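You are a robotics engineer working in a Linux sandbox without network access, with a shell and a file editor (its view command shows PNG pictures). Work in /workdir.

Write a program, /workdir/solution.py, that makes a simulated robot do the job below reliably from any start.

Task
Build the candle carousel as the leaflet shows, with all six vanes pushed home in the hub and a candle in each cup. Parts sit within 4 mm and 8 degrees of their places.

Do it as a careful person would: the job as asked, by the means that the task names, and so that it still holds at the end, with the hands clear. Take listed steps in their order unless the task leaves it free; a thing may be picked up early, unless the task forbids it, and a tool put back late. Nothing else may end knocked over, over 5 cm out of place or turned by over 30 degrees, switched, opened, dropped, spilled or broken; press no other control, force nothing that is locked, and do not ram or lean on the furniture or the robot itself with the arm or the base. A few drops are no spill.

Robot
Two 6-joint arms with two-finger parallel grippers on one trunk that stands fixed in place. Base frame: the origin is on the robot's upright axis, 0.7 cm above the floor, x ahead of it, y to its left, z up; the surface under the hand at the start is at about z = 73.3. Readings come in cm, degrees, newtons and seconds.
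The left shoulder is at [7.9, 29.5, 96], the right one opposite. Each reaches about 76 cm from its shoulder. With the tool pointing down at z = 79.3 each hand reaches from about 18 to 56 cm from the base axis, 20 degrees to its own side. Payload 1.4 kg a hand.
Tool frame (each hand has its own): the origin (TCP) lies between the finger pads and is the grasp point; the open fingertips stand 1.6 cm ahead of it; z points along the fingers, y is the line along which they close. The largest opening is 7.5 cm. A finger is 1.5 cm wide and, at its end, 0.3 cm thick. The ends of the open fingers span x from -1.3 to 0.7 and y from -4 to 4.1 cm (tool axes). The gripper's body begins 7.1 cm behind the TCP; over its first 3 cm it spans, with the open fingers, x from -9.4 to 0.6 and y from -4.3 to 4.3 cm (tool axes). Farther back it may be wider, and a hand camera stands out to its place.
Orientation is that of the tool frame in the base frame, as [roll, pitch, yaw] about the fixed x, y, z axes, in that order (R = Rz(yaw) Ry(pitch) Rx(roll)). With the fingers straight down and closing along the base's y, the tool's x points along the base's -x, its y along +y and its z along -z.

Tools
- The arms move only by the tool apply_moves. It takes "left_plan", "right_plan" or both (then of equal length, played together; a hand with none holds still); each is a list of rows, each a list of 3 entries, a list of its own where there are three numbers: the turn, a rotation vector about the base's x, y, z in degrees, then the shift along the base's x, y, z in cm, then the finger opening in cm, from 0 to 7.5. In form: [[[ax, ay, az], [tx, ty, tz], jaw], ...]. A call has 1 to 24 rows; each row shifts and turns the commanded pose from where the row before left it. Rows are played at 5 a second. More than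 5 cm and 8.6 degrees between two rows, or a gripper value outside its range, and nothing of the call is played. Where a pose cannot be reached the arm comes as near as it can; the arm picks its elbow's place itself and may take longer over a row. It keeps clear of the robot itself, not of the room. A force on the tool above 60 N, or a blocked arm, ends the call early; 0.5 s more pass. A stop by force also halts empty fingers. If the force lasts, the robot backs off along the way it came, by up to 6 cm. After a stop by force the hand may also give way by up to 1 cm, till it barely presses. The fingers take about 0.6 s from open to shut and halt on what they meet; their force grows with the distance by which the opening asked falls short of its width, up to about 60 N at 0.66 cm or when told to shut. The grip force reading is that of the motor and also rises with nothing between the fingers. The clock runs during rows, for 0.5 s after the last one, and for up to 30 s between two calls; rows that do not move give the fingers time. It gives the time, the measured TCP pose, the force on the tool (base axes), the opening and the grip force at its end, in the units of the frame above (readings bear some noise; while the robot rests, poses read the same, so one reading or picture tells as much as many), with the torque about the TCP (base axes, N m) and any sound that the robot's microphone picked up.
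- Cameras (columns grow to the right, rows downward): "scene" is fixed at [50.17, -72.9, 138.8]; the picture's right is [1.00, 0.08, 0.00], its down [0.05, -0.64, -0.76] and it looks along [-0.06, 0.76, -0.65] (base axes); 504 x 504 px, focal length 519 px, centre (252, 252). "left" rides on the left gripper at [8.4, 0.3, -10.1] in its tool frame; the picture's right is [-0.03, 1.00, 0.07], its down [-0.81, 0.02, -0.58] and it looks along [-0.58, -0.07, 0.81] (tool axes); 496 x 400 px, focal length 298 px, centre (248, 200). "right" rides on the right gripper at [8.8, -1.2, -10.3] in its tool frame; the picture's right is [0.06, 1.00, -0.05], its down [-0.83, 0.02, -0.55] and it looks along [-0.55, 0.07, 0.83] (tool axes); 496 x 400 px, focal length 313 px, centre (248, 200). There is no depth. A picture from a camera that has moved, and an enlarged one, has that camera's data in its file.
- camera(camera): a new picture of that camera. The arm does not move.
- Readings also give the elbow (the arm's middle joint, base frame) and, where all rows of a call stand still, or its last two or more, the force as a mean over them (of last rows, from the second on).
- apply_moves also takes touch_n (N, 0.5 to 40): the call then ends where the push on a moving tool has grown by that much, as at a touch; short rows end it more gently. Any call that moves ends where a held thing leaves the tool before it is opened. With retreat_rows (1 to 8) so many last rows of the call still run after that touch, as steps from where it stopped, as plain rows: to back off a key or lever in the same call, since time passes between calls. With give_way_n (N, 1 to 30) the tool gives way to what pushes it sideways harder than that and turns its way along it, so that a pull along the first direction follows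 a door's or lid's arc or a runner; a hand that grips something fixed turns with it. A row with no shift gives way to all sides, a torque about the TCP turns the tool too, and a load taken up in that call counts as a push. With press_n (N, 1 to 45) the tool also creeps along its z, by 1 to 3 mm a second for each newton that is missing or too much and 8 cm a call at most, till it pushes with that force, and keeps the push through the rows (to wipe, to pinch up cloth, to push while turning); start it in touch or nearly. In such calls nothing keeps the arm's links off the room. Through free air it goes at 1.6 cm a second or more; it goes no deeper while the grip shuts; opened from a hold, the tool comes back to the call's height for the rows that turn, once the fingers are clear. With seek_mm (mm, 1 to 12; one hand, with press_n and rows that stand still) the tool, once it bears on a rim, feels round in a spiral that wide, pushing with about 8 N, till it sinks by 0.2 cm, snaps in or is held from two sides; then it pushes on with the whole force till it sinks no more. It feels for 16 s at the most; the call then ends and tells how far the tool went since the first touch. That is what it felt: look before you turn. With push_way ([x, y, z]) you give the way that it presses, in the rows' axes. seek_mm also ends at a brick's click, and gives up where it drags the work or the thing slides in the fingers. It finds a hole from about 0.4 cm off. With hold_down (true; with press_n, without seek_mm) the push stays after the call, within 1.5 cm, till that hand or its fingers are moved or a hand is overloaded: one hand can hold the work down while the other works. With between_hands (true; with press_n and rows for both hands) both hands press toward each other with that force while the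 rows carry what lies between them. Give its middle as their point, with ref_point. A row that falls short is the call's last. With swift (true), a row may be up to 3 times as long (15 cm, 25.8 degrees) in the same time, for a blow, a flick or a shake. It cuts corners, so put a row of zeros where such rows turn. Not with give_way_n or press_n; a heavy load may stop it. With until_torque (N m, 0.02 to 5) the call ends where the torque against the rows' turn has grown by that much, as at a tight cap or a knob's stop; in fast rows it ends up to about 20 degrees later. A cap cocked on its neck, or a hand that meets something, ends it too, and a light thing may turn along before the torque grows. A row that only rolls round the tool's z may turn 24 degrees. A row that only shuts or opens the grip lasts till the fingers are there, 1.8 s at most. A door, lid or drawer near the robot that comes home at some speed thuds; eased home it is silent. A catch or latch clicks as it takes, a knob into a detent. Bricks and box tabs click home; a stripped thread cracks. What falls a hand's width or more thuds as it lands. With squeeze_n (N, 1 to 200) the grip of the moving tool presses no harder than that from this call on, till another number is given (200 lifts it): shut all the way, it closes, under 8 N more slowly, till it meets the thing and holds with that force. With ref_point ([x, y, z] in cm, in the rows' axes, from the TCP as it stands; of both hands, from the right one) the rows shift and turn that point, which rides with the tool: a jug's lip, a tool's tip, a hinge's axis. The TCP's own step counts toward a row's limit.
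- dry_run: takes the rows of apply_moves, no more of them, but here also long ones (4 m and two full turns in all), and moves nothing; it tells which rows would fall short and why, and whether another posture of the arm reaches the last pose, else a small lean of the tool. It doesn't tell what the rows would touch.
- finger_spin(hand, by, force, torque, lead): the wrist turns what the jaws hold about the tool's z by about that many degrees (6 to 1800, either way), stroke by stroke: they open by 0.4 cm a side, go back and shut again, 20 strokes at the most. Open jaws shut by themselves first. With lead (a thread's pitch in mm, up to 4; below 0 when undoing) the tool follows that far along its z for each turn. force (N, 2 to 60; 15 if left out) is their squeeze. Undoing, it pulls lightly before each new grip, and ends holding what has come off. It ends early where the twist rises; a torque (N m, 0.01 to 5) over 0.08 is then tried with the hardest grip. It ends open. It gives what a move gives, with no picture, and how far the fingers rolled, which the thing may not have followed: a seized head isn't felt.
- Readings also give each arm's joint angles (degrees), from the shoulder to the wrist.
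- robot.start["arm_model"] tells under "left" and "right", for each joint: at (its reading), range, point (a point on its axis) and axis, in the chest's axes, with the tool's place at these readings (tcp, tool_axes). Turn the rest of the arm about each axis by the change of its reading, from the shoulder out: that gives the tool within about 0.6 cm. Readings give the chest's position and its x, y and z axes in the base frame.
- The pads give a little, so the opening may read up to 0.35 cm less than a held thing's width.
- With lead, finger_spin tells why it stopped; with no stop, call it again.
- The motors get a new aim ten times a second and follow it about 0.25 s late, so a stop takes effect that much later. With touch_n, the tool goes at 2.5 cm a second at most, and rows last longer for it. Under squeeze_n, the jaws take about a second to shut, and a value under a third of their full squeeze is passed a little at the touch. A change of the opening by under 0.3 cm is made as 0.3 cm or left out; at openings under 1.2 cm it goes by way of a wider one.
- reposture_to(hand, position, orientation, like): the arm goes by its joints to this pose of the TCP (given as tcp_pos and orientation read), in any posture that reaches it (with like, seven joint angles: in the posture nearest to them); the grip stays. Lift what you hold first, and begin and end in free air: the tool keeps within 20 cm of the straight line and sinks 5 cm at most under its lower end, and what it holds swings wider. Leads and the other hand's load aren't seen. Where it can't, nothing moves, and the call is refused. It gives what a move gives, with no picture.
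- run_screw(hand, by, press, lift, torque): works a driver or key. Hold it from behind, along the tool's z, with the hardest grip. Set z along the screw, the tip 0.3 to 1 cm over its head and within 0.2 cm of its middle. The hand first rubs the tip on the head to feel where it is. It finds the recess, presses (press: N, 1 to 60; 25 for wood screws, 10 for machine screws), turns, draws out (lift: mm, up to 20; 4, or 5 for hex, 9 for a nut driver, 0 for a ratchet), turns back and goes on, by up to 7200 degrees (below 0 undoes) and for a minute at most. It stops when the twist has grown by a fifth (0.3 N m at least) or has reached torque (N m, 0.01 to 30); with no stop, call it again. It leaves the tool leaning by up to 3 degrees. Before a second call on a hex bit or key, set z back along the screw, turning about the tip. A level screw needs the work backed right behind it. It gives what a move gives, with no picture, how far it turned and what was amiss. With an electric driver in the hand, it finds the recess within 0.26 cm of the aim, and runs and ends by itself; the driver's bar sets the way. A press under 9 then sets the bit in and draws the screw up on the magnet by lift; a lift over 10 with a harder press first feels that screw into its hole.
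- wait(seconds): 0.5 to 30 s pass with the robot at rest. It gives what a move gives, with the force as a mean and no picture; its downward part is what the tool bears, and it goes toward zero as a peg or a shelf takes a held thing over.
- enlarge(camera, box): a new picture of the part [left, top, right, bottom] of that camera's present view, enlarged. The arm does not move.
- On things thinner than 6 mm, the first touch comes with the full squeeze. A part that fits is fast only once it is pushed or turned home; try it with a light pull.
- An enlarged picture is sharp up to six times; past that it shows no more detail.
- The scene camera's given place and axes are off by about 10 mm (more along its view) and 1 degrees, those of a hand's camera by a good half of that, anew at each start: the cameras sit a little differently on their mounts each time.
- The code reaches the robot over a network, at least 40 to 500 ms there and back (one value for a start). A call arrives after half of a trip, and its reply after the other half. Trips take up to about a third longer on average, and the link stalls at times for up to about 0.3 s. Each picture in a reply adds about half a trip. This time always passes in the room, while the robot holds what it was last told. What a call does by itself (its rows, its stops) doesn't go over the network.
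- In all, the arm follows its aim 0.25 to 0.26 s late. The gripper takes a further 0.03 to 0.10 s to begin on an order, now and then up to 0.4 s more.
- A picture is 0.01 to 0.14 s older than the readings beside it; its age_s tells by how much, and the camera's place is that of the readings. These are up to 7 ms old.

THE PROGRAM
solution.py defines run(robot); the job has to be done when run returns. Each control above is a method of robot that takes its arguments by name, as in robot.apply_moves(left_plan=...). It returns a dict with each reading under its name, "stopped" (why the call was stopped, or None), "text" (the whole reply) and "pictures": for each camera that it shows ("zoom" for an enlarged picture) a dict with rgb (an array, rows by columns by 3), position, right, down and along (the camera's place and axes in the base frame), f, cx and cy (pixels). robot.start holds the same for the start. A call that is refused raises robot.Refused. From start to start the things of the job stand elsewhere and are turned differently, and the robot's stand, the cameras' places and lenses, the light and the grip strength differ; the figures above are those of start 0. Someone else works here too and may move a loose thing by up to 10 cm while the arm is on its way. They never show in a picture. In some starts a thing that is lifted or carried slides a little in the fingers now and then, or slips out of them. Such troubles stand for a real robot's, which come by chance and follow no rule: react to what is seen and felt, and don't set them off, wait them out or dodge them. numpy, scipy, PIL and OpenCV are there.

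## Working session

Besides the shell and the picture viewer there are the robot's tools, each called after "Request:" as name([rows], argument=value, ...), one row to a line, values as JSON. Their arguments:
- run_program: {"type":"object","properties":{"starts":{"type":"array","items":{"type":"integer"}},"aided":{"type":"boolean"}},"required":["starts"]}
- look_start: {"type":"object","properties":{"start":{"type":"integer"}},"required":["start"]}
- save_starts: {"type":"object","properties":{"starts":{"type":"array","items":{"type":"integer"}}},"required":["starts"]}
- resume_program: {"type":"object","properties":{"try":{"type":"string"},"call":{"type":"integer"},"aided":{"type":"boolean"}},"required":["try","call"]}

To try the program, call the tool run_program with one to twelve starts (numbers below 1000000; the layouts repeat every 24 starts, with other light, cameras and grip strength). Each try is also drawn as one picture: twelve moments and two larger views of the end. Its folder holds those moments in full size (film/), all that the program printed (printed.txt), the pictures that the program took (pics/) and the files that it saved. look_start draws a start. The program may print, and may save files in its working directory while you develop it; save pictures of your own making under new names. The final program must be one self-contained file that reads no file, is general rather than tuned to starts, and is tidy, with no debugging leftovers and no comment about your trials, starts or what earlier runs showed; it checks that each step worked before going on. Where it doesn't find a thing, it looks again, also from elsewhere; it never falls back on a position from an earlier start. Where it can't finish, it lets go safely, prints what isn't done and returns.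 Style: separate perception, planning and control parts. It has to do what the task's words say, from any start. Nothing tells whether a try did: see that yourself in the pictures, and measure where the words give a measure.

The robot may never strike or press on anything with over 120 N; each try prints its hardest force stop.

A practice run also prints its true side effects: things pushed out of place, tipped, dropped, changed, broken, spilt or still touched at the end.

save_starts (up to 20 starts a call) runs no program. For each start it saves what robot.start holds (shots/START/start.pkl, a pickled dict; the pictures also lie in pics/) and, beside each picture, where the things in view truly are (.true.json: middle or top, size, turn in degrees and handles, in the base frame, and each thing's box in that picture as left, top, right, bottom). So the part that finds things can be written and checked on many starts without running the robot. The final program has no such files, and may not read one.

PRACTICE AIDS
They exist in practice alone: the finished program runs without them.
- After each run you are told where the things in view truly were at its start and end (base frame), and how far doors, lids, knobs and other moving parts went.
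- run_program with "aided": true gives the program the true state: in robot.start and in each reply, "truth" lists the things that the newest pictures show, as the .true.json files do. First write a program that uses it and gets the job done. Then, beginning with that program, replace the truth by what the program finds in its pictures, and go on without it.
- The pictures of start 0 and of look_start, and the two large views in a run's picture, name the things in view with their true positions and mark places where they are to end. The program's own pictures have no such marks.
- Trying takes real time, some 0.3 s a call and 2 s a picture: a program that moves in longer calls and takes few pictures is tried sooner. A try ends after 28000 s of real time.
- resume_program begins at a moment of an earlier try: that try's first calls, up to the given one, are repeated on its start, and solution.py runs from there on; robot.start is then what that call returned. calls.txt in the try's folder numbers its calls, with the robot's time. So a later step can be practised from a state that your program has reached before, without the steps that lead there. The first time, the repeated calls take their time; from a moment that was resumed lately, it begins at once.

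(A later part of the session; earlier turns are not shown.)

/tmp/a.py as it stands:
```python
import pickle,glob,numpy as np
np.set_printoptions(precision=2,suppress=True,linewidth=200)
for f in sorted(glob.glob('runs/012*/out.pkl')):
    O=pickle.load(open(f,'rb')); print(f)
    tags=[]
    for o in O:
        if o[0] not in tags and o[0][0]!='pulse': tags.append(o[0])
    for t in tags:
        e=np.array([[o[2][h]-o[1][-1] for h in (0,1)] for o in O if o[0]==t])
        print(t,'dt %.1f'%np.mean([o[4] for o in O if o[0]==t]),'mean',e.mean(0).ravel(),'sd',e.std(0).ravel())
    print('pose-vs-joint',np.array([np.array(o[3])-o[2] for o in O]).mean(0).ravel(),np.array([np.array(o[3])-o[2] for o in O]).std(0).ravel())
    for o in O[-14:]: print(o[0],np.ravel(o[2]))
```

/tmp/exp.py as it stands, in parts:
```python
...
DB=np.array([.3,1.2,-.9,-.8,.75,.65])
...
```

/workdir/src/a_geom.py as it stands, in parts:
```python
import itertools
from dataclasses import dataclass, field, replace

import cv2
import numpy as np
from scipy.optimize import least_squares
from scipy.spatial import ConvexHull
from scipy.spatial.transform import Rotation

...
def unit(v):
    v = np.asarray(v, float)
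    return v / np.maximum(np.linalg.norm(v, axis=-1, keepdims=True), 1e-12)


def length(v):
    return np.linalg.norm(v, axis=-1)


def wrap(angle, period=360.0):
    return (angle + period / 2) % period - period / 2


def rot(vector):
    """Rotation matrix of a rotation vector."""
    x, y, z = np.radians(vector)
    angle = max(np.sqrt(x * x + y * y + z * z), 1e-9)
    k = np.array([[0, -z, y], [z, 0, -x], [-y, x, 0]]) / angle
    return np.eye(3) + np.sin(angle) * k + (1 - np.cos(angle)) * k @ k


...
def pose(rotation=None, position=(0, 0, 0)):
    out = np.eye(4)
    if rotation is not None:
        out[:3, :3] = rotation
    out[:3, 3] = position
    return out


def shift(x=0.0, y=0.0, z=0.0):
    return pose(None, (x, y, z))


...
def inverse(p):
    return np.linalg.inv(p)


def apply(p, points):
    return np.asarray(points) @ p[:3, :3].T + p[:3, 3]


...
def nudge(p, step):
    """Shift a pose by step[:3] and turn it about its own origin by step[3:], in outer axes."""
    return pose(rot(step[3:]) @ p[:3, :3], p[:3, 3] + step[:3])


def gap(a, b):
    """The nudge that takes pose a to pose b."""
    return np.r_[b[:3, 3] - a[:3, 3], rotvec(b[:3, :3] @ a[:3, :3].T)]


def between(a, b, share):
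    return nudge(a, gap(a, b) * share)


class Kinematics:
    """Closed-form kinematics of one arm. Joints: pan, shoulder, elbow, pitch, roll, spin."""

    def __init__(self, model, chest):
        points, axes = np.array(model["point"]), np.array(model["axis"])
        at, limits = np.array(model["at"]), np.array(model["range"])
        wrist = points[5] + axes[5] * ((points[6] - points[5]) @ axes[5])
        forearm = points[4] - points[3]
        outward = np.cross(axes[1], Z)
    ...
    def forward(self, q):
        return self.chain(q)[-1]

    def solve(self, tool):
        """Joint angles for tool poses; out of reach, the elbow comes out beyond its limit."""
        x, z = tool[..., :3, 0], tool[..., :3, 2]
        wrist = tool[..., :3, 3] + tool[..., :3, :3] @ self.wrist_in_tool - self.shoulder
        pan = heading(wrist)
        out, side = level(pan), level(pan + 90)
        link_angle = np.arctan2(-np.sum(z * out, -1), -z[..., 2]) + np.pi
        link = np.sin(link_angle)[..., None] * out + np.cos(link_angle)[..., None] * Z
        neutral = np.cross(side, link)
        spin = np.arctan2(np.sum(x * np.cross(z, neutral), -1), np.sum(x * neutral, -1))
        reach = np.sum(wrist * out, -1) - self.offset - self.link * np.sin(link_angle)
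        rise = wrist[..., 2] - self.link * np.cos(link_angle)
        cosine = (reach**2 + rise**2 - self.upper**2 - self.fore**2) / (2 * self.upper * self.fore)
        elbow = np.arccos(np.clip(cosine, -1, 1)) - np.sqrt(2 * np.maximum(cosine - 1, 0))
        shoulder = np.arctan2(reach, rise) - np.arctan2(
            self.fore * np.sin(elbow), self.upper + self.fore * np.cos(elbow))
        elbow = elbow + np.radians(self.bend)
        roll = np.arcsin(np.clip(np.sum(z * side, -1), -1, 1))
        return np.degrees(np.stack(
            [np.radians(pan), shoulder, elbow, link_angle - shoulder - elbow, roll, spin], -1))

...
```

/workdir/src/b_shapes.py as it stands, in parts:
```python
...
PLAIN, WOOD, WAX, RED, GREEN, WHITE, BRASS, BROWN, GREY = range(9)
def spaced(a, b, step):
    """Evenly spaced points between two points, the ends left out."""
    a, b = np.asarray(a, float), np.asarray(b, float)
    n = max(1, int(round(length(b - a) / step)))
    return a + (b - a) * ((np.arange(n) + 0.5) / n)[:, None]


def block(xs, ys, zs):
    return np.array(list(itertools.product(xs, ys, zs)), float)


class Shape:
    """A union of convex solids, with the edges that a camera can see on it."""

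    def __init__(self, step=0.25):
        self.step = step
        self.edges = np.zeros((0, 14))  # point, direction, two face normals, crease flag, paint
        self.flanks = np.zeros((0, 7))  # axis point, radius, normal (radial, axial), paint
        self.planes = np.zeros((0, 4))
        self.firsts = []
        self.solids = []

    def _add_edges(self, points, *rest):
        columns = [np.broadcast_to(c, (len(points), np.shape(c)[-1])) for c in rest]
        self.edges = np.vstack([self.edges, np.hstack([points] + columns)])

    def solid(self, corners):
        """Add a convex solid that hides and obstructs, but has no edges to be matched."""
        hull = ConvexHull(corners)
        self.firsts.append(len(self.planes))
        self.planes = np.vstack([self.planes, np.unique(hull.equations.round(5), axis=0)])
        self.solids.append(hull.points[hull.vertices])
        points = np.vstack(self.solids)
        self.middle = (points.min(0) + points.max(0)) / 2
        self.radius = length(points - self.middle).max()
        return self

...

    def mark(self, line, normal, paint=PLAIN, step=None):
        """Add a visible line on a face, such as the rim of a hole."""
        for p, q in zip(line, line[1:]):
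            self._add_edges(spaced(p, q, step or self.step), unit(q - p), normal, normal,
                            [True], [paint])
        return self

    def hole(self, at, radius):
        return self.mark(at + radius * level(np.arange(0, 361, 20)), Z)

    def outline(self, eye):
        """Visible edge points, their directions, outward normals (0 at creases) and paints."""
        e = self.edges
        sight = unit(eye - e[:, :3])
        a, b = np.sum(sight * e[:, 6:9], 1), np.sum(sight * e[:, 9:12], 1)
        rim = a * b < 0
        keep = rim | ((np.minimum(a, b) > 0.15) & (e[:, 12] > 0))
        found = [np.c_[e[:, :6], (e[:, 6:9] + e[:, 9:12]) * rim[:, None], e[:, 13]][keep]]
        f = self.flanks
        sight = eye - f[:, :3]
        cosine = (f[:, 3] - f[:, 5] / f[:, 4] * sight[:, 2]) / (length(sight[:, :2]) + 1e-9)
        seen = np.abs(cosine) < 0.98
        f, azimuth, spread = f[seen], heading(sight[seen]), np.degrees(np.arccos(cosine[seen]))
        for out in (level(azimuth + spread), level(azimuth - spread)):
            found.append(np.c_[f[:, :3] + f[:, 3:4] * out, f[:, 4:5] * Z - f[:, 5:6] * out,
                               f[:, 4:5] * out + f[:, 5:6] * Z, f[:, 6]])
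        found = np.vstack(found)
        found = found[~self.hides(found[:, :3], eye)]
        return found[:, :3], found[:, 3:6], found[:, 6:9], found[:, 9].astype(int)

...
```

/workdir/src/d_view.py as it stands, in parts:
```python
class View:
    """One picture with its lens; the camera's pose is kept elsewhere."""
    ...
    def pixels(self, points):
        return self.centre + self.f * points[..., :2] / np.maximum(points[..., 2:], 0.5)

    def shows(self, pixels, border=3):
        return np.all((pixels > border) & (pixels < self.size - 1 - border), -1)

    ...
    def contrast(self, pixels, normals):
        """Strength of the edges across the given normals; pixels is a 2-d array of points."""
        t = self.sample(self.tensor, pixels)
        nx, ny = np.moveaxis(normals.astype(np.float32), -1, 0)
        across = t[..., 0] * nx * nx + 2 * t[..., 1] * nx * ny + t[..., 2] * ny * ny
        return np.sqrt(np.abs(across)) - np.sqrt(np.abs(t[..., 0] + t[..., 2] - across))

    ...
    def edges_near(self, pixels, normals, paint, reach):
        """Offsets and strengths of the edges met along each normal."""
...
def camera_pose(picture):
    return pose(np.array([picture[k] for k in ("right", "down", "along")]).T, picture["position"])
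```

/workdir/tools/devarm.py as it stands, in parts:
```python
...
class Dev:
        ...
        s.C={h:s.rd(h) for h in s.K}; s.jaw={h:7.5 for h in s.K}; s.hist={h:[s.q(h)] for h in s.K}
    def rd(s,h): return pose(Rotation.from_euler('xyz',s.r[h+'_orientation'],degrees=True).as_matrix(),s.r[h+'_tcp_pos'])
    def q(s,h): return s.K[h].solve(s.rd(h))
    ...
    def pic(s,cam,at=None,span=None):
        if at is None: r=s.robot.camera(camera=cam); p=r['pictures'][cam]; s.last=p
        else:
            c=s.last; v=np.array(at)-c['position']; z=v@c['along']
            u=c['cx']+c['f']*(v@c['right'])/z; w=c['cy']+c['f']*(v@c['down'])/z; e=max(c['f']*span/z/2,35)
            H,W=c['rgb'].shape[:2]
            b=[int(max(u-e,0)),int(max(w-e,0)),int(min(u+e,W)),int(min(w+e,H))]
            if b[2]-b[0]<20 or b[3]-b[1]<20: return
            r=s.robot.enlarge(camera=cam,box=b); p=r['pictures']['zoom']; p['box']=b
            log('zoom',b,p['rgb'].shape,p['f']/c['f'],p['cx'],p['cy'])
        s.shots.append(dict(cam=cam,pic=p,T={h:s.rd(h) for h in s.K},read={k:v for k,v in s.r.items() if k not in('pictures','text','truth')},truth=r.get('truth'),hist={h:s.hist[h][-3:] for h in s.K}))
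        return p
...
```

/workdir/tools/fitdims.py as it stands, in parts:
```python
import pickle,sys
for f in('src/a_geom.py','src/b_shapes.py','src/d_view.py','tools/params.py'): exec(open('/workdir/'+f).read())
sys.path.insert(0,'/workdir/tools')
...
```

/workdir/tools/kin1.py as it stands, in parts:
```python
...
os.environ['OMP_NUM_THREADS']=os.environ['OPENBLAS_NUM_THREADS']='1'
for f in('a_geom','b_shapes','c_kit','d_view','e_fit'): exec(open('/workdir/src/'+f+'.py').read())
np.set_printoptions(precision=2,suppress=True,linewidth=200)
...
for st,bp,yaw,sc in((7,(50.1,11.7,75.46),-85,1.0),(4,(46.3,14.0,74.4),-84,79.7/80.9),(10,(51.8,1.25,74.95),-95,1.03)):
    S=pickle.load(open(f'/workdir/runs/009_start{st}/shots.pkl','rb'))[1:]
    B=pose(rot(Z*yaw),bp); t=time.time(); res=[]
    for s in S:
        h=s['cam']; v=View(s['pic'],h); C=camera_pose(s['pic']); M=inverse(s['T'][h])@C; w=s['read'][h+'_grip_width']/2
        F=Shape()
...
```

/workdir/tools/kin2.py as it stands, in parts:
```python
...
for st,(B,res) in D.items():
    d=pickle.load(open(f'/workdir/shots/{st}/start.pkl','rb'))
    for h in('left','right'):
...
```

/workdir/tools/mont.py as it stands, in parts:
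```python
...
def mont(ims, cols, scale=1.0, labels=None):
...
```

```bash
cd /workdir && python /tmp/a.py
```

```text
runs/012_start7/out.pkl
('pre',) dt 1.0 mean [-0.21  0.37 -0.18  0.05  0.23 -0.21 -0.05  0.02  0.16  0.02  0.05 -0.05] sd [0.25 0.89 0.74 0.8  0.5  0.59 0.23 0.88 0.92 0.65 0.56 0.59]
('deg', 2, 12, 1) dt 3.2 mean [-0.12  0.67 -0.07  0.13  0.25 -0.1  -0.06  0.09  0.66 -0.24  0.12 -0.04] sd [0.12 0.09 0.29 0.19 0.14 0.17 0.08 0.21 0.18 0.16 0.11 0.16]
('deg', 3, 16, 1) dt 4.0 mean [-0.12  0.27  0.11  0.01  0.18 -0.11 -0.06  0.34  0.25 -0.04  0.13 -0.1 ] sd [0.08 0.2  0.51 0.17 0.13 0.13 0.11 0.28 0.25 0.24 0.12 0.17]
('deg', 2.2, 22, 1) dt 5.2 mean [-0.18  0.54 -0.08 -0.07  0.29 -0.04 -0.01  0.36  0.05  0.16  0.17 -0.03] sd [0.07 0.2  0.14 0.16 0.09 0.06 0.11 0.14 0.21 0.22 0.09 0.16]
('deg', 2, 10, 2) dt 4.8 mean [-0.14  0.41 -0.04  0.1   0.25 -0.21  0.13  0.12 -0.04  0.41 -0.03  0.09] sd [0.09 0.31 0.76 0.22 0.11 0.08 0.05 0.08 0.29 0.2  0.08 0.13]
('deg', 1.6, 10, 2) dt 4.8 mean [-0.16  0.45  0.11  0.07  0.15 -0.13  0.07 -0.01  0.14  0.14 -0.02  0.03] sd [0.12 0.3  0.26 0.24 0.05 0.1  0.07 0.16 0.23 0.2  0.07 0.19]
('ilc', 2.5) dt 2.4 mean [-0.27  0.73 -0.58  0.35  0.16 -0.15 -0.04  0.09  0.07  0.32 -0.05  0.11] sd [0.08 0.12 0.15 0.19 0.13 0.16 0.09 0.34 0.57 0.28 0.1  0.22]
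('ilc', 4) dt 2.4 mean [-0.24  0.39 -0.35  0.31  0.12 -0.16 -0.03 -0.03  0.22  0.24 -0.02  0.08] sd [0.09 0.21 0.5  0.39 0.07 0.08 0.06 0.14 0.31 0.21 0.14 0.1 ]
pose-vs-joint [-0.02 -0.01 -0.03  0.05  0.02 -0.02 -0.01  0.01 -0.07  0.07  0.01 -0.01] [0.04 0.04 0.06 0.06 0.05 0.05 0.04 0.05 0.07 0.06 0.05 0.04]
('pulse', -1.0) [ 0.03  0.93 -0.01 -0.33  0.37  0.16  0.13  0.71 -0.17 -0.19  0.54  0.2 ]
('pulse', -1.25) [-0.07  0.83 -0.01 -0.23  0.27  0.16  0.03  0.31  0.13 -0.19  0.34  0.  ]
('pulse', -1.5) [-0.27  0.43  0.29 -0.13  0.27 -0.24  0.03  0.31  0.13  0.21  0.34 -0.2 ]
('pulse', -1.75) [-0.17  0.43  0.29  0.17  0.07 -0.24  0.13  0.31  0.13  0.51  0.04 -0.2 ]
('pulse', -2) [-0.17  0.43  0.29  0.07 -0.03 -0.24  0.13  0.01  0.13  0.91 -0.16 -0.1 ]
('pulse', -2.5) [-0.17 -0.17  0.59  0.27 -0.13 -0.44 -0.07 -0.19  0.23  0.91 -0.26 -0.4 ]
('pulse', -3) [-0.17 -0.37  0.89  0.47 -0.43 -0.54 -0.17 -0.89  0.83  1.01 -0.36 -0.3 ]
('pulse', 1.0) [-0.27  0.13  0.39  0.07 -0.13 -0.24 -0.07 -0.49 -0.07  0.91 -0.16 -0.1 ]
('pulse', 1.25) [-0.17  0.13  0.39 -0.13 -0.03 -0.24 -0.07  0.11 -0.47  0.81 -0.06  0.1 ]
('pulse', 1.5) [-0.07  0.43 -0.31 -0.13  0.17 -0.24 -0.17  0.11 -0.47  0.61  0.04  0.1 ]
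('pulse', 1.75) [-0.17  0.53 -0.41 -0.13  0.27  0.06 -0.07  0.21 -0.47  0.21  0.14  0.1 ]
('pulse', 2) [-0.17  0.93 -0.21 -0.23  0.37  0.06 -0.17  0.71 -0.47  0.11  0.34  0.1 ]
('pulse', 2.5) [ 0.13  1.13 -0.51 -0.43  0.37  0.26 -0.17  0.91 -0.57 -0.09  0.64  0.1 ]
('pulse', 3) [ 0.03  1.53 -0.71 -0.53  0.57  0.46 -0.07  1.21 -0.87 -0.39  0.74  0.3 ]
```

```bash
cd /workdir
cat > tools/fitfinger.py <<'E'
import pickle,sys
for f in ('a_geom','b_shapes','d_view'): exec(open(f'src/{f}.py').read())
np.set_printoptions(precision=2,suppress=True,linewidth=200)
sys.path.insert(0,'tools'); from mont import mont
groups=[]
def rd(r,h): return pose(Rotation.from_euler('xyz',r[h+'_orientation'],degrees=True).as_matrix(),r[h+'_tcp_pos'])
for st in (7,4,10):
    S=pickle.load(open(f'runs/009_start{st}/shots.pkl','rb'))
    for h in('left','right'):
        ss=[s for s in S if s['cam']==h][:9]
        groups.append([h,inverse(ss[0]['T'][h])@camera_pose(ss[0]['pic']),[(View(s['pic'],h),s['read'][h+'_grip_width']) for s in ss]])
for st in range(24):
    if st in (7,4,10): continue
    d=pickle.load(open(f'shots/{st}/start.pkl','rb'))
    for h in('left','right'):
        p=d['pictures'][h]; groups.append([h,inverse(rd(d,h))@camera_pose(p),[(View(p,h),d[h+'_grip_width'])]])
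ZS=np.array([-6.0,-5.0,-3,-1,0,0.9,1.55])
# params: back x(7), thickness(7), outer front x(2), inner front x (2), inner y(2), tipz
th0=np.r_[[-7.7,-6.8,-5,-3.2,-2.3,-1.4,-0.55],[2.4,2.3,1.55,.75,.5,.35,.28],.5,.4,.6,.4,.1,0,1.6]
sd=np.r_[[.5]*7,[.2]*7,.2,.2,.2,.2,.1,.05,.1]
def curves(th):
    z=np.linspace(-5.9,1.5,40); lin=lambda a:np.interp(z,[-6,1.6],a)
    back=np.c_[np.interp(z,ZS,th[:7]),lin(th[18:20]),z][6:]
    outer=np.c_[lin(th[14:16]),np.interp(z,ZS,th[7:14]),z]
    inner=np.c_[lin(th[16:18]),lin(th[18:20]),z][6:30]
    tip=np.c_[np.full(3,th[15]),[.08,.14,.2],np.full(3,th[20])]
    tip2=np.c_[[-.3,-.05,.2],np.full(3,th[19]),np.full(3,th[20])]
    cs=[back,outer,inner,tip,tip2]
    return np.vstack(cs),np.vstack([np.gradient(c,axis=0) for c in cs])
def proj(th,M,e,v,w):
    p,d=curves(th); p=p+[0,w/2,0]; p=np.vstack([p,p*[1,-1,1]]); d=np.vstack([d,d*[1,-1,1]])
    Mi=inverse(nudge(M,e)); a=v.pixels(apply(Mi,p)); b=v.pixels(apply(Mi,p+.01*d))
    return a,unit(b-a)[:,::-1]*(1,-1)
th=th0.copy(); E=np.zeros((len(groups),6)); es=np.array([.4]*3+[.4]*3)
def coarse():
  for gi,(h,M,vs) in enumerate(groups):
    G=block(*[np.arange(-1.1,1.11,.12)]*3); sc=0
    for v,w in vs[:3]:
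        p,d=curves(th); p=p+[0,w/2,0]; p=np.vstack([p,p*[1,-1,1]])[::2]; _,n=proj(th,M,np.zeros(6),v,w)
        px=v.pixels(apply(inverse(M),p[:,None]-G)); c=np.maximum(v.contrast(px,n[::2,None]),0); sc=sc+(c/(c+.04)).mean(0)
    E[gi]=np.r_[G[sc.argmax()],0,0,0]
n=len(th)
for rnd in range(2):
  coarse()
  for blur in (6,5,4,3,2,2,1.5,1.5,1.2,1.2):
    N=n+6*len(groups); A=np.diag(np.r_[1/sd**2,np.tile(1/es**2,len(groups))]); b=-A@np.r_[th-th0,E.ravel()]; Q=[]
    for gi,(h,M,vs) in enumerate(groups):
        q=[]
        for v,w in vs:
            a,nn=proj(th,M,E[gi],v,w); x=np.r_[th,E[gi]]
            J=np.array([np.sum((proj((x+d)[:n],M,(x+d)[n:],v,w)[0]-a)*nn,1)/1e-3 for d in np.eye(n+6)*1e-3]).T
            off,s=v.edges_near(a,nn,np.zeros(len(a),int),int(2.5*blur)+2); pull=s*np.exp(-.5*(off/blur)**2)*v.shows(a)[:,None]
            r=off[np.arange(len(a)),pull.argmax(1)]; W=pull.max(1)/len(vs)**.5/(.5*blur)**2
            ix=np.r_[:n,n+6*gi:n+6*gi+6]; A[np.ix_(ix,ix)]+=J.T*W@J; b[ix]+=J.T@(W*r); q.append((pull.max(1)>.15)[v.shows(a)].mean())
        Q.append(np.mean(q))
    dx=np.linalg.solve(A,b); th+=dx[:n]; E+=dx[n:].reshape(-1,6)
  print(np.array(Q)); print(th[:7],th[7:14],th[14:]); print(np.sqrt(np.diag(np.linalg.inv(A)))[:n])
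for h in('left','right'):
    e=E[[g[0]==h for g in groups]]; print(h,e.mean(0),e.std(0)); m=np.array([nudge(g[1],x)[:3,3] for g,x in zip(groups,E) if g[0]==h]); print(m.mean(0),m.std(0))
print(E[:6])
ims=[]
for gi in list(np.argsort(Q)[:3])+[0,1,3]:
    h,M,vs=groups[gi]; v,w=vs[-1]; im=cv2.resize((255*(v.rgb[:,:,::-1]/255)**.6).astype('uint8'),None,fx=1.5,fy=1.5)
    for p in proj(th,M,E[gi],v,w)[0]: cv2.circle(im,tuple(np.round((p+.5)*1.5-.5).astype(int)),1,(0,0,255),-1)
    ims.append(im[200:])
cv2.imwrite('v/a.png',mont(ims,2))
E
time timeout 550 python tools/fitfinger.py
```

```text
[0.88 0.89 0.89 0.43 0.92 0.91 0.97 0.96 0.94 0.93 0.94 0.93 0.62 0.94 0.98 0.92 0.94 0.94 0.91 0.94 0.93 0.93 0.93 0.95 0.96 0.97 0.91 0.97 0.94 0.93 0.6  0.94 0.98 0.92 0.96 0.96 0.96 0.94 0.93
 0.97 0.58 0.95 0.94 0.95 0.94 0.94 0.93 0.94]
[-7.7  -6.7  -4.8  -3.14 -2.31 -1.44 -0.67] [2.35 2.34 1.54 0.75 0.58 0.44 0.33] [0.63 0.54 0.6  0.4  0.36 0.01 1.72]
[0.5  0.05 0.05 0.05 0.05 0.05 0.06 0.01 0.01 0.01 0.   0.   0.01 0.01 0.05 0.05 0.05 0.05 0.   0.   0.02]
[0.89 0.89 0.89 0.95 0.92 0.92 0.97 0.94 0.94 0.92 0.93 0.93 0.94 0.95 0.98 0.92 0.93 0.94 0.93 0.94 0.94 0.94 0.93 0.95 0.96 0.97 0.91 0.96 0.95 0.94 0.94 0.93 0.98 0.91 0.95 0.94 0.95 0.92 0.94
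 0.97 0.6  0.95 0.94 0.95 0.94 0.91 0.92 0.93]
[-7.7  -6.63 -4.72 -3.06 -2.23 -1.35 -0.58] [2.35 2.35 1.55 0.74 0.58 0.42 0.31] [ 0.65  0.59  0.64  0.45  0.36 -0.    1.68]
[0.5  0.05 0.05 0.05 0.05 0.05 0.05 0.01 0.01 0.01 0.   0.   0.01 0.01 0.05 0.05 0.05 0.05 0.   0.   0.01]
left [-0.21  0.18  0.35  0.04  0.06  0.01] [0.49 0.4  0.56 0.46 0.33 0.36]
[ 8.    0.82 -9.86] [0.51 0.51 0.61]
right [ 0.12 -0.17  0.12 -0.07  0.05  0.23] [0.4  0.34 0.59 0.27 0.22 0.39]
[  8.31  -0.94 -10.05] [0.59 0.4  0.6 ]
[[-0.14  0.65  0.17 -0.48  0.3  -0.4 ]
 [ 0.2  -0.38 -0.22  0.09  0.06  1.17]
 [-0.1   0.27  0.85 -0.36 -0.12  0.26]
 [-0.45 -0.4   2.02  0.43  0.03  0.54]
 [-0.85  0.1   0.41 -0.32  0.38 -0.39]
 [-0.68 -0.27  0.77  0.08  0.2   0.26]]
real	0m24.146s
user	0m22.993s
sys	0m1.668s
```

View /workdir/v/a.png

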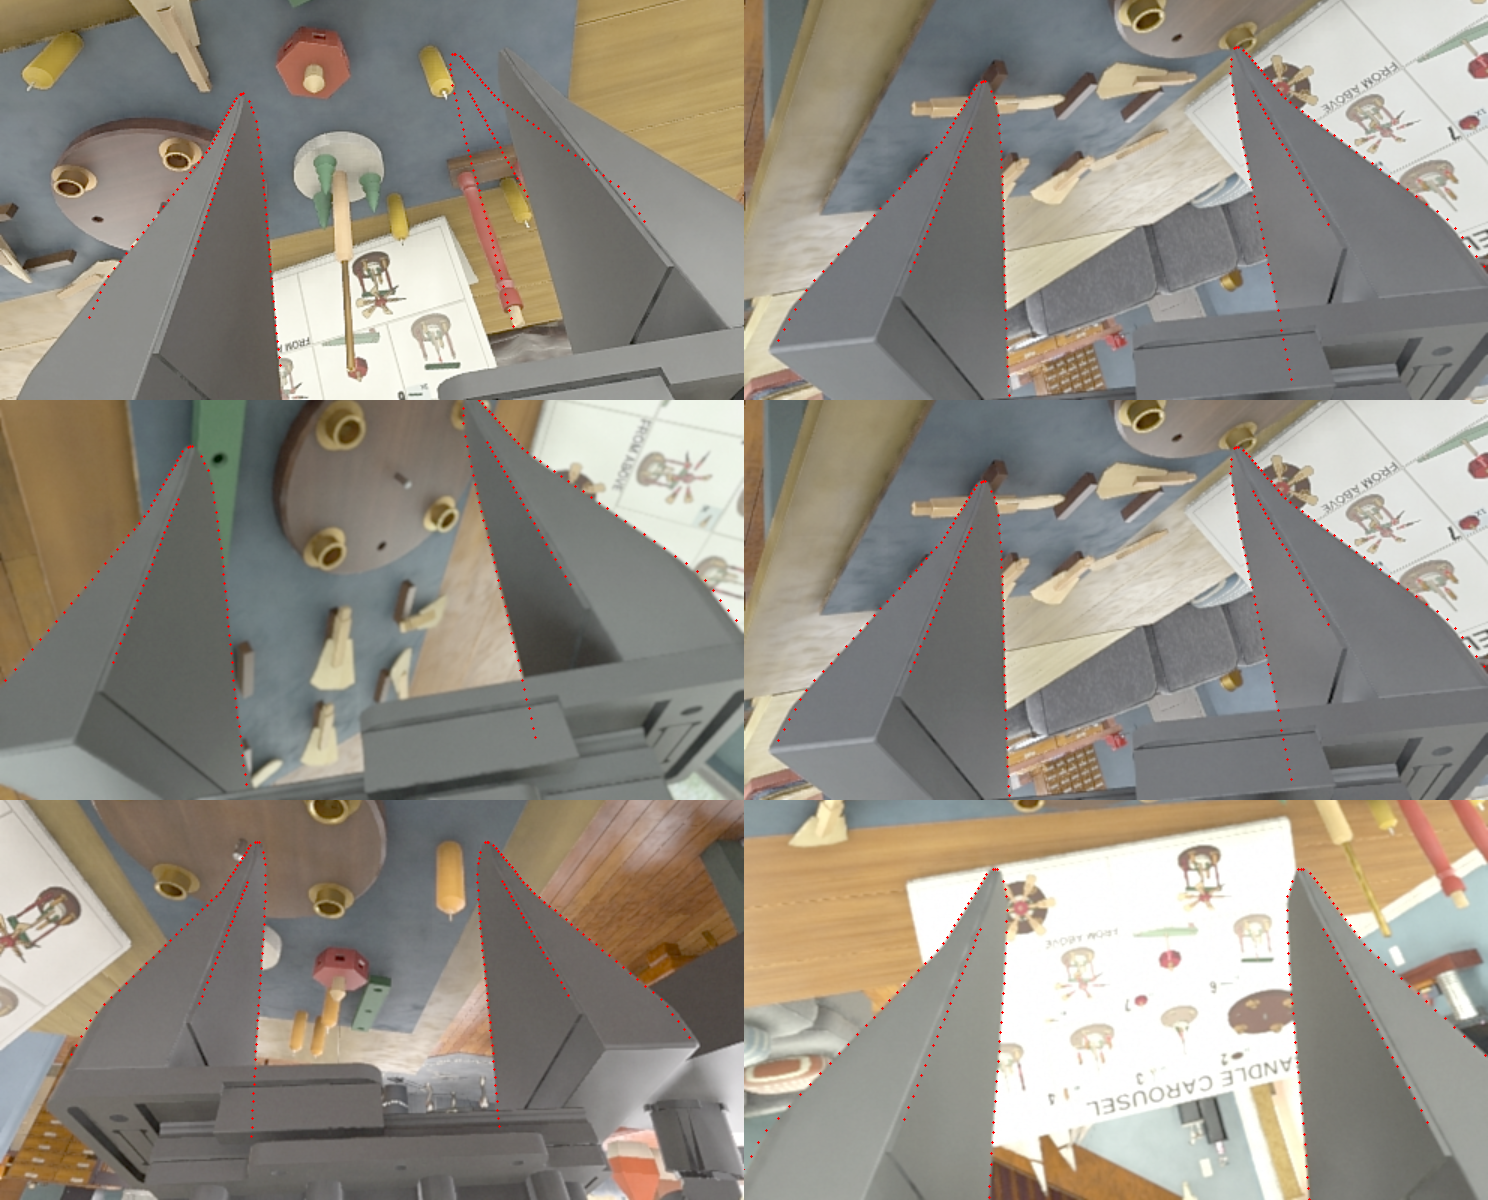

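```bash
cd /workdir && python - <<'E'
import re
s=open('src/a_geom.py').read()
s=s.replace('''from scipy.optimize import least_squares
from scipy.spatial import ConvexHull
''','''from scipy.sparse.csgraph import dijkstra
from scipy.spatial import ConvexHull, cKDTree
''').replace("from dataclasses import dataclass, field, replace","from dataclasses import dataclass\nfrom functools import cached_property, lru_cache")
s=s.replace('''def rot(vector):
    """Rotation matrix of a rotation vector."""
    x, y, z = np.radians(vector)
    angle = max(np.sqrt(x * x + y * y + z * z), 1e-9)
    k = np.array([[0, -z, y], [z, 0, -x], [-y, x, 0]]) / angle
''','''def skew(v):
    return np.array([[0, -v[2], v[1]], [v[2], 0, -v[0]], [-v[1], v[0], 0]])


def rot(vector):
    """Rotation matrix of a rotation vector."""
    vector = np.radians(vector)
    angle = max(np.sqrt(vector @ vector), 1e-9)
    k = skew(vector / angle)
''')
s=s.replace('''    return np.asarray(points) @ p[:3, :3].T + p[:3, 3]
''','''    """Points moved by a pose, or by each pose of a stack."""
    moved = np.asarray(points) @ np.swapaxes(p[..., :3, :3], -1, -2)
    return moved + (p[..., None, :3, 3] if np.ndim(points) > 1 else p[..., :3, 3])
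''')
s=s.replace('''class Kinematics:''','''def carry(arm, axes=np.eye(3)):
    """Matrix that restates a nudge for a point at the given arm, and then in other axes."""
    return np.block([[axes, -axes @ np.radians(skew(arm))], [np.zeros((3, 3)), axes]])


def pointing(position, yaw=0.0, tilt=0.0):
    """Tool pose with the fingers down, then raised by `tilt` toward the heading `yaw`."""
    return pose(rot(yaw * Z) @ rot((180 - tilt) * Y), position)


class Kinematics:''')
s=s.replace('''    def solve(self, tool):''','''    def jacobian(self, q, point=(0, 0, 0)):
        """The nudge of a point of the tool for one degree of each joint."""
        here, *others = self.forward(q + np.vstack([np.zeros(6), 0.01 * np.eye(6)])) @ shift(*point)
        return np.array([gap(here, other) for other in others]).T / 0.01

    def solve(self, tool):''')
open('src/a_geom.py','w').write(s)

s=open('src/b_shapes.py').read()
s=s.replace('''        self.solids.append(hull.points[hull.vertices])
        points = np.vstack(self.solids)
        self.middle = (points.min(0) + points.max(0)) / 2
        self.radius = length(points - self.middle).max()
''','''        self.triangles += list(hull.points[hull.simplices])
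        self.corners = np.vstack([self.corners, hull.points[hull.vertices]])
        self.middle = (self.corners.min(0) + self.corners.max(0)) / 2
        self.radius = length(self.corners - self.middle).max()
''').replace('''        self.solids = []
''','''        self.triangles = []
        self.corners = np.zeros((0, 3))
        self.middle, self.radius = np.zeros(3), 0.0
''')
s=s.replace('''    def mark(self, line, normal, paint=PLAIN, step=None):
        """Add a visible line on a face, such as the rim of a hole."""
        for p, q in zip(line, line[1:]):
            self._add_edges(spaced(p, q, step or self.step), unit(q - p), normal, normal,
                            [True], [paint])
        return self
''','''    def mark(self, line, *normals, paint=PLAIN):
        """Add a visible line on one face, such as the rim of a hole, or between two faces."""
        for p, q in zip(line, line[1:]):
            self._add_edges(spaced(p, q, self.step), unit(q - p), normals[0], normals[-1],
                            [True], [paint])
        return self
''')
s=s.replace('''    def outline(self, eye):''','''    @cached_property
    def cloud(self):
        """Points all over the surface."""
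        points = [self.corners]
        for triangle in self.triangles:
            n = int(length(triangle - triangle[[1, 2, 0]]).max() / 0.4) + 1
            a, b = np.triu_indices(n + 1)
            points.append(np.c_[a, b - a, n - b] @ triangle / n)
        return thinned(np.vstack(points), 0.4)

    def outline(self, eye):''')
s=s.replace('''class Shape:''','''def thinned(points, step):
    return points[np.unique(np.round(points / step), axis=0, return_index=True)[1]]


class Shape:''')
open('src/b_shapes.py','w').write(s)

s=open('src/c_kit.py').read()
s+='''# A finger in the tool's frame: for each z, the x of its back edge and the y of its two faces.
FINGER = np.array([(-6.1, -7.7, 0.36, 2.38), (-5.0, -6.63, 0.31, 2.35), (-1.0, -3.06, 0.12, 0.74),
                   (1.55, -0.58, 0.0, 0.31), (1.68, -0.4, 0.0, 0.25)])
FINGER_FRONT = 0.61


def finger_edges(opening, side):
    """A finger's inner back, inner front and outer front edges, from the root to the tip."""
    z, back, inner, outer = FINGER.T
    front = np.full(len(z), FINGER_FRONT)
    return [np.c_[x, side * (y + opening / 2), z]
            for x, y in ((back, inner), (0.49 - 0.025 * z, inner), (front, outer))]


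@lru_cache(64)
def hand_shape(opening):
    shape = Shape(0.2).solid(block((-9.4, 0.9), (-6, 6), (-17, -5.9)))
    for side in (1, -1):
        back, front, outer = finger_edges(opening, side)
        for rows in (slice(0, 3), slice(2, 5)):
            shape.solid(np.vstack([back[rows], front[rows], outer[rows]]))
        shape.mark(back, -side * Y, -X, paint=GREY).mark(outer, X, side * Y - X, paint=GREY)
        shape.mark(front[1:3], X, -side * Y)
        shape.mark(np.array([back[-1], front[-1], outer[-1]]), X, Z, paint=GREY)
    return shape


@lru_cache(64)
def hand_balls(opening):
    """Balls (centre and radius) that stand for the gripper when clearances are checked."""
    balls = []
    for side, z in itertools.product((1, -1), (1.6, 1.1, 0.5, -0.2, -1, -2, -3, -4, -5)):
        back, inner, outer = (np.interp(z, FINGER[:, 0], column) for column in FINGER.T[1:])
        radius = (outer - inner) / 2
        count = int((FINGER_FRONT - back) / (0.4 + radius)) + 2
        balls += [(x, side * (opening / 2 + inner + radius), z, radius)
                  for x in np.linspace(back + radius, FINGER_FRONT - radius, count)]
    balls += [(*at, 1.7) for at in block((-8, -5.6, -3.2, -0.8), (-3.3, -1.1, 1.1, 3.3), (-7.9,))]
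    balls += [(-4.4, 0, z, 3.8) for z in (-11, -14, -17)]
    return np.array(balls)


'''
open('src/c_kit.py','w').write(s)
E
cat > src/d_view.py <<'E'
# ----------------------------------------------------------------------------------------
# Perception: pictures, fitting shapes to them, and one joint estimate of where things are.
# ----------------------------------------------------------------------------------------

# Each paint's hue and its leeway, then its least and greatest saturation.
PAINTS = {PLAIN: (0, 181, 0, 1), WOOD: (42, 26, 0.1, 0.75), WAX: (40, 24, 0.35, 1),
          RED: (-10, 26, 0.3, 1), GREEN: (125, 55, 0.1, 1), WHITE: (0, 181, 0, 0.3),
          BRASS: (42, 24, 0.2, 1), BROWN: (20, 40, 0.05, 1), GREY: (0, 181, 0, 0.3)}


class View:
    """One picture with its lens; the camera's pose is kept elsewhere."""

    def __init__(self, picture):
        self.rgb = picture["rgb"]
        self.f = picture["f"]
        self.centre = np.array([picture["cx"], picture["cy"]]) - 0.5
        self.size = np.array(self.rgb.shape[1::-1])
        levels = cv2.GaussianBlur(self.rgb.astype(np.float32), (0, 0), 0.9)
        around = cv2.GaussianBlur(levels, (0, 0), 4) + 20
        gx, gy = (cv2.Scharr(levels, -1, i, 1 - i) / (32 * around) for i in (1, 0))
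        gx, gy = (cv2.transform(g, 1.6 * np.eye(3) - 1 / 3) for g in (gx, gy))
        self.tensor = cv2.merge([cv2.transform(g, np.ones((1, 3)))
                                 for g in (gx * gx, gx * gy, gy * gy)])
        hue, saturation, _ = cv2.split(cv2.cvtColor(levels, cv2.COLOR_RGB2HSV))
        by_hue = sum((abs(wrap(np.arange(361) - middle)) < leeway) << paint
                     for paint, (middle, leeway, _, _) in PAINTS.items())
        by_saturation = sum((abs(np.linspace(0, 1, 101) - (low + high) / 2) <= (high - low) / 2)
                            << paint for paint, (_, _, low, high) in PAINTS.items())
        self.paints = np.uint16(by_hue[np.int16(hue)] & by_saturation[np.int16(saturation * 100)])

    def pixels(self, points):
        return self.centre + self.f * points[..., :2] / np.maximum(points[..., 2:], 0.5)

    def rays(self, pixels):
        return np.c_[(pixels - self.centre) / self.f, np.ones(len(pixels))]

    def shows(self, pixels, border=3):
        return np.all((pixels > border) & (pixels < self.size - 1 - border), -1)

    def contrast(self, pixels, normals):
        """Strength of the edges across the given normals; pixels is a 2-d array of points."""
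        t = cv2.remap(self.tensor, np.float32(pixels), None, cv2.INTER_LINEAR)
        nx, ny = np.moveaxis(np.float32(normals), -1, 0)
        across = t[..., 0] * nx * nx + 2 * t[..., 1] * nx * ny + t[..., 2] * ny * ny
        return np.sqrt(np.abs(across)) - np.sqrt(np.abs(t[..., 0] + t[..., 2] - across))

    def painted(self, pixels, paint):
        """A weight that is low where the colour can't be the given paint."""
        flags = cv2.remap(self.paints, np.float32(pixels), None, cv2.INTER_NEAREST)
        return np.float32([0.2, 1])[(flags >> np.uint16(paint)) & 1]

    def likeness(self, pixels, normals, paint):
        """How much the picture looks like the border of something with the given paint."""
        c = np.maximum(self.contrast(pixels, normals), 0)
        return c / (c + 0.04) * self.painted(pixels - 2.5 * normals, paint)

    def edges_near(self, pixels, normals, paint, reach):
        """Offsets and strengths of the edges met along each normal."""
        steps = np.arange(-reach - 1, reach + 2.0)
        line = pixels[:, None] + steps[:, None] * normals[:, None]
        aside = (normals[:, ::-1] * (1, -1))[:, None]
        c = sum(self.contrast(line + k * aside, normals[:, None]) for k in (-1.3, 0, 1.3)) / 3
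        before, here, after = c[:, :-2], c[:, 1:-1], c[:, 2:]
        peak = (here > before) & (here >= after) & (here > 0.008)
        offsets = steps[1:-1] + peak * 0.5 * (after - before) / (2 * here - before - after + 1e-9)
        inside = self.painted(line[:, 1:-1] - 2.5 * normals[:, None], paint[:, None])
        return offsets, peak * here / (np.abs(here) + 0.04) * inside

    def seeds(self, paint, step, reach):
        """Pixels on a grid that have the given paint and a strong edge within reach."""
        strong = np.uint8(self.tensor[..., 0] + self.tensor[..., 2] > 0.04**2)
        near = cv2.dilate(strong, np.ones((2 * reach + 1,) * 2))
        return step * np.argwhere(((self.paints >> paint) & near)[::step, ::step])[:, ::-1]


E
cat > src/e_fit.py <<'E'
@dataclass
class Fit:
    """Where a shape lies before a camera, and how well the picture bears that out."""
    relative: np.ndarray
    information: np.ndarray
    pull: np.ndarray
    quality: float
    support: int
    surprise: float

    @property
    def merit(self):
        return self.quality * min(1.0, 0.8 + self.support / 300) - 0.004 * self.surprise


class Matcher:
    """Aligns a shape's outline with the edges of a view.

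    The seven unknowns are a nudge of the pose, in camera axes, and the change of size.
    `hidden` tells which points, in camera coordinates, other things cover."""

    def __init__(self, view, shape, relative, scale, spread, hidden=None):
        self.view, self.shape, self.hidden = view, shape, hidden
        self.relative, self.scale = relative, scale
        self.spread = spread + 1e-8 * np.eye(7)
        self.stiffness = np.linalg.inv(self.spread)

    def visible(self, change, most):
        """The part of the shape's outline that the view should show."""
        relative, scale = nudge(self.relative, change[:6]), self.scale + change[6]
        outline = self.shape.outline(inverse(relative)[:3, 3] / scale)
        points = apply(relative, scale * outline[0])
        keep = np.flatnonzero(self.view.shows(self.view.pixels(points)) & (points[:, 2] > 2))
        keep = keep[::len(keep) // (2 * most) + 1]
        if self.hidden and len(keep):
            keep = keep[~self.hidden(points[keep])]
        return [column[keep[::len(keep) // most + 1]] for column in outline]

    def trace(self, change, outline):
        """Outline pixels, their normals, paints, depths and slopes against the unknowns."""
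        relative, scale = nudge(self.relative, change[:6]), self.scale + change[6]
        arms, along, outward = (column @ relative[:3, :3].T for column in outline[:3])
        points = scale * arms + relative[:3, 3]
        pixels = self.view.pixels(points)
        normals = unit(self.view.pixels(points + 0.01 * along) - pixels)[:, ::-1] * (1, -1)
        normals[np.sum(normals * (self.view.pixels(points + 0.01 * outward) - pixels), 1) < 0] *= -1
        depth = points[:, 2:]
        slope = np.c_[normals, -np.sum(normals * points[:, :2] / depth, 1)] * self.view.f / depth
        slopes = np.c_[slope, np.radians(np.cross(scale * arms, slope)), np.sum(slope * arms, 1)]
        return pixels, normals, outline[3] * outward.any(1), depth[:, 0], slopes

    def slides(self, change, count):
        """Starting values that slide the whole outline onto strong edges."""
        pixels, normals, paint, depth, _ = self.trace(change, self.visible(change, 120))
        if len(pixels) < 12:
            return []
        f, relative = self.view.f, nudge(self.relative, change[:6])
        ray = self.view.rays(pixels).mean(0)
        slope = np.c_[np.eye(2), -ray[:2]] * f / depth.mean()
        arm = ray * depth.mean() - relative[:3, 3]
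        slopes = np.c_[slope, np.radians(np.cross(arm, slope)), slope @ arm / self.scale]
        spread = slopes @ self.spread @ slopes.T + np.eye(2)
        reach = np.minimum(3.5 * np.sqrt(np.diag(spread)), 130)
        if reach.max() < 6:
            return [change]
        step = max(1.5, reach.max() / 40)
        grid = np.stack(np.meshgrid(*(np.arange(-r, r, step) for r in reach)), -1)
        shifts = grid.reshape(-1, 2)
        score = self.view.likeness(pixels[:, None] + shifts, normals[:, None], paint[:, None])
        score = cv2.GaussianBlur(score.mean(0).reshape(grid.shape[:2]), (0, 0), 1.0)
        peak = (score == cv2.dilate(score, np.ones((5, 5)))).ravel()
        weighted = shifts @ np.linalg.inv(spread)
        score = score.ravel() * peak * np.exp(-0.02 * np.sum(weighted * shifts, 1))
        best = [i for i in np.argsort(-score)[:count] if score[i] > 0.6 * score.max()]
        return [change + self.spread @ slopes.T @ weighted[i] for i in best] + [change]

    def refine(self, change, blurs):
        outline = self.visible(change, 150)
        for blur in (*blurs, 2, 1.3):
            if blur == 2:
                outline = self.visible(change, 400)
            pixels, normals, paint, depth, slopes = self.trace(change, outline)
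            if len(pixels) < 12:
                return None
            offsets, strength = self.view.edges_near(pixels, normals, paint, int(2.5 * blur) + 2)
            noise = np.maximum(0.4 * blur, 0.012 * self.view.f / depth)
            trust = min(1.0, 80 / len(pixels)) / noise**2
            step = np.zeros(7)
            for width in (blur, blur, 0.8 * blur, 0.7 * blur):
                pull = strength * np.exp(-0.5 * ((offsets - (slopes @ step)[:, None]) / width)**2)
                chosen = offsets[np.arange(len(pixels)), pull.argmax(1)]
                weighted = slopes.T * pull.max(1) * trust
                information = weighted @ slopes
                step = np.linalg.solve(information + self.stiffness,
                                       weighted @ chosen - self.stiffness @ change)
            change = change + step
        near = np.abs(offsets - (slopes @ step)[:, None]) < np.maximum(1.2, 3 * noise)[:, None]
        quality = np.minimum((strength * near).max(1) / 0.35, 1).mean()
        return Fit(nudge(self.relative, change[:6]), information,
                   (information + self.stiffness) @ change, quality, len(pixels),
                   change @ self.stiffness @ change)

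    def best(self, good=0.8):
        """The best fit, or None if too little is in view."""
        fits = []
        for change in self.slides(np.zeros(7), 3):
            for blurs in ((3,), (14, 8, 5, 3)):
                if max((fit.merit for fit in fits), default=0) < good:
                    fits += filter(None, [self.refine(change, blurs)])
        return max(fits, key=lambda fit: fit.merit, default=None)

    def scores(self, shifts):
        """How well the outline matches the picture after each of many shifts in space."""
        outline = self.visible(np.zeros(7), 60)
        if len(outline[0]) < 12:
            return np.zeros(len(shifts))
        _, normals, paint, _, _ = self.trace(np.zeros(7), outline)
        points = np.float32(apply(self.relative, self.scale * outline[0]))[:, None]
        return np.concatenate([
            self.view.likeness(self.view.pixels(points + some), normals[:, None], paint[:, None])
            .mean(0) for some in np.array_split(np.float32(shifts), len(shifts) // 5000 + 1)])


E
cat > src/f_belief.py <<'E'
class Frame:
    """A camera, a tool or a part, placed in its parent's frame."""

    def __init__(self, kind, parent, local):
        self.kind, self.parent, self.local = kind, parent, local
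        self.slot = None

    @property
    def pose(self):
        return self.parent.pose @ self.local if self.parent else self.local

    def slopes(self):
        """The nudge of the local pose for each of this frame's unknowns."""
        return np.eye(6)

    def correct(self, step):
        self.local = nudge(self.local, step)


class Linkage(Frame):
    """An arm's end; its unknowns are the offsets of the joints' readings."""

    def __init__(self, parent, kinematics, q):
        super().__init__("linkage", parent, kinematics.forward(q))
        self.kinematics, self.q, self.offsets = kinematics, q, np.zeros(6)

    def slopes(self):
        return self.kinematics.jacobian(self.q + self.offsets)

    def correct(self, step):
        self.offsets = self.offsets + step
        self.local = self.kinematics.forward(self.q + self.offsets)


class Belief:
    """A Kalman filter over the kit's size and the poses of all frames."""

    def __init__(self):
        self.scale = 1.0
        self.spread = np.array([[0.03**2]])
        self.frames = []

    def add(self, frame, doubt):
        frame.slot = slice(len(self.spread), len(self.spread) + 6)
        self.spread = np.pad(self.spread, (0, 6))
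        self.frames.append(frame)
        self.loosen(frame, doubt)
        return frame

    def loosen(self, frame, doubt, about=None):
        """Add doubt in the parent's axes, for shifts and for turns about a point of the parent."""
        root = carry(np.zeros(3) if about is None else frame.local[:3, 3] - about) * doubt
        self.spread[frame.slot, frame.slot] += root @ root.T

    def fade(self, frame, local, doubt, keep=0.0):
        """Draw a frame toward the given local pose, keeping a share of what was known."""
        frame.local = between(local, frame.local, keep)
        self.spread[frame.slot] *= keep
        self.spread[:, frame.slot] *= keep
        self.loosen(frame, np.sqrt(1 - keep**2) * np.array(doubt))

    def slopes(self, frame, seen_from):
        """Slopes, against all unknowns, of a frame's nudge in another's axes and of the size."""
        slopes = np.zeros((7, len(self.spread)))
        slopes[6, 0] = 1
        point, axes = frame.pose[:3, 3], seen_from.pose[:3, :3]
        for link, sign in ((frame, 1), (seen_from, -1)):
            while link:
                outer = link.parent.pose[:3, :3] if link.parent else np.eye(3)
                restate = carry((point - link.pose[:3, 3]) @ outer, axes.T @ outer)
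                slopes[:6, link.slot] += sign * restate @ link.slopes()
                link = link.parent
        return slopes

    def relation(self, frame, seen_from):
        """A frame's pose in another frame, the kit's size, and their spread."""
        slopes = self.slopes(frame, seen_from)
        return inverse(seen_from.pose) @ frame.pose, self.scale, slopes @ self.spread @ slopes.T

    def attach(self, frame, parent):
        """From now on the frame moves with the new parent."""
        change = np.eye(len(self.spread))
        change[frame.slot] = self.slopes(frame, parent)[:6]
        self.spread = change @ self.spread @ change.T
        frame.local, frame.parent = inverse(parent.pose) @ frame.pose, parent

    def absorb(self, frame, camera, fit, noise):
        """Take in a fit; `noise` is the spread of the errors that the fit itself can't see."""
        slopes = self.slopes(frame, camera)
        shared = self.spread @ slopes.T
        gain = shared @ np.linalg.inv(np.eye(7) + fit.information @ (slopes @ shared + noise))
        step = gain @ fit.pull
        spread = self.spread - gain @ fit.information @ shared.T
        self.spread = (spread + spread.T) / 2
        self.scale += step[0]
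        for each in self.frames:
            each.correct(step[each.slot])


E
```

```text
(no output)
```

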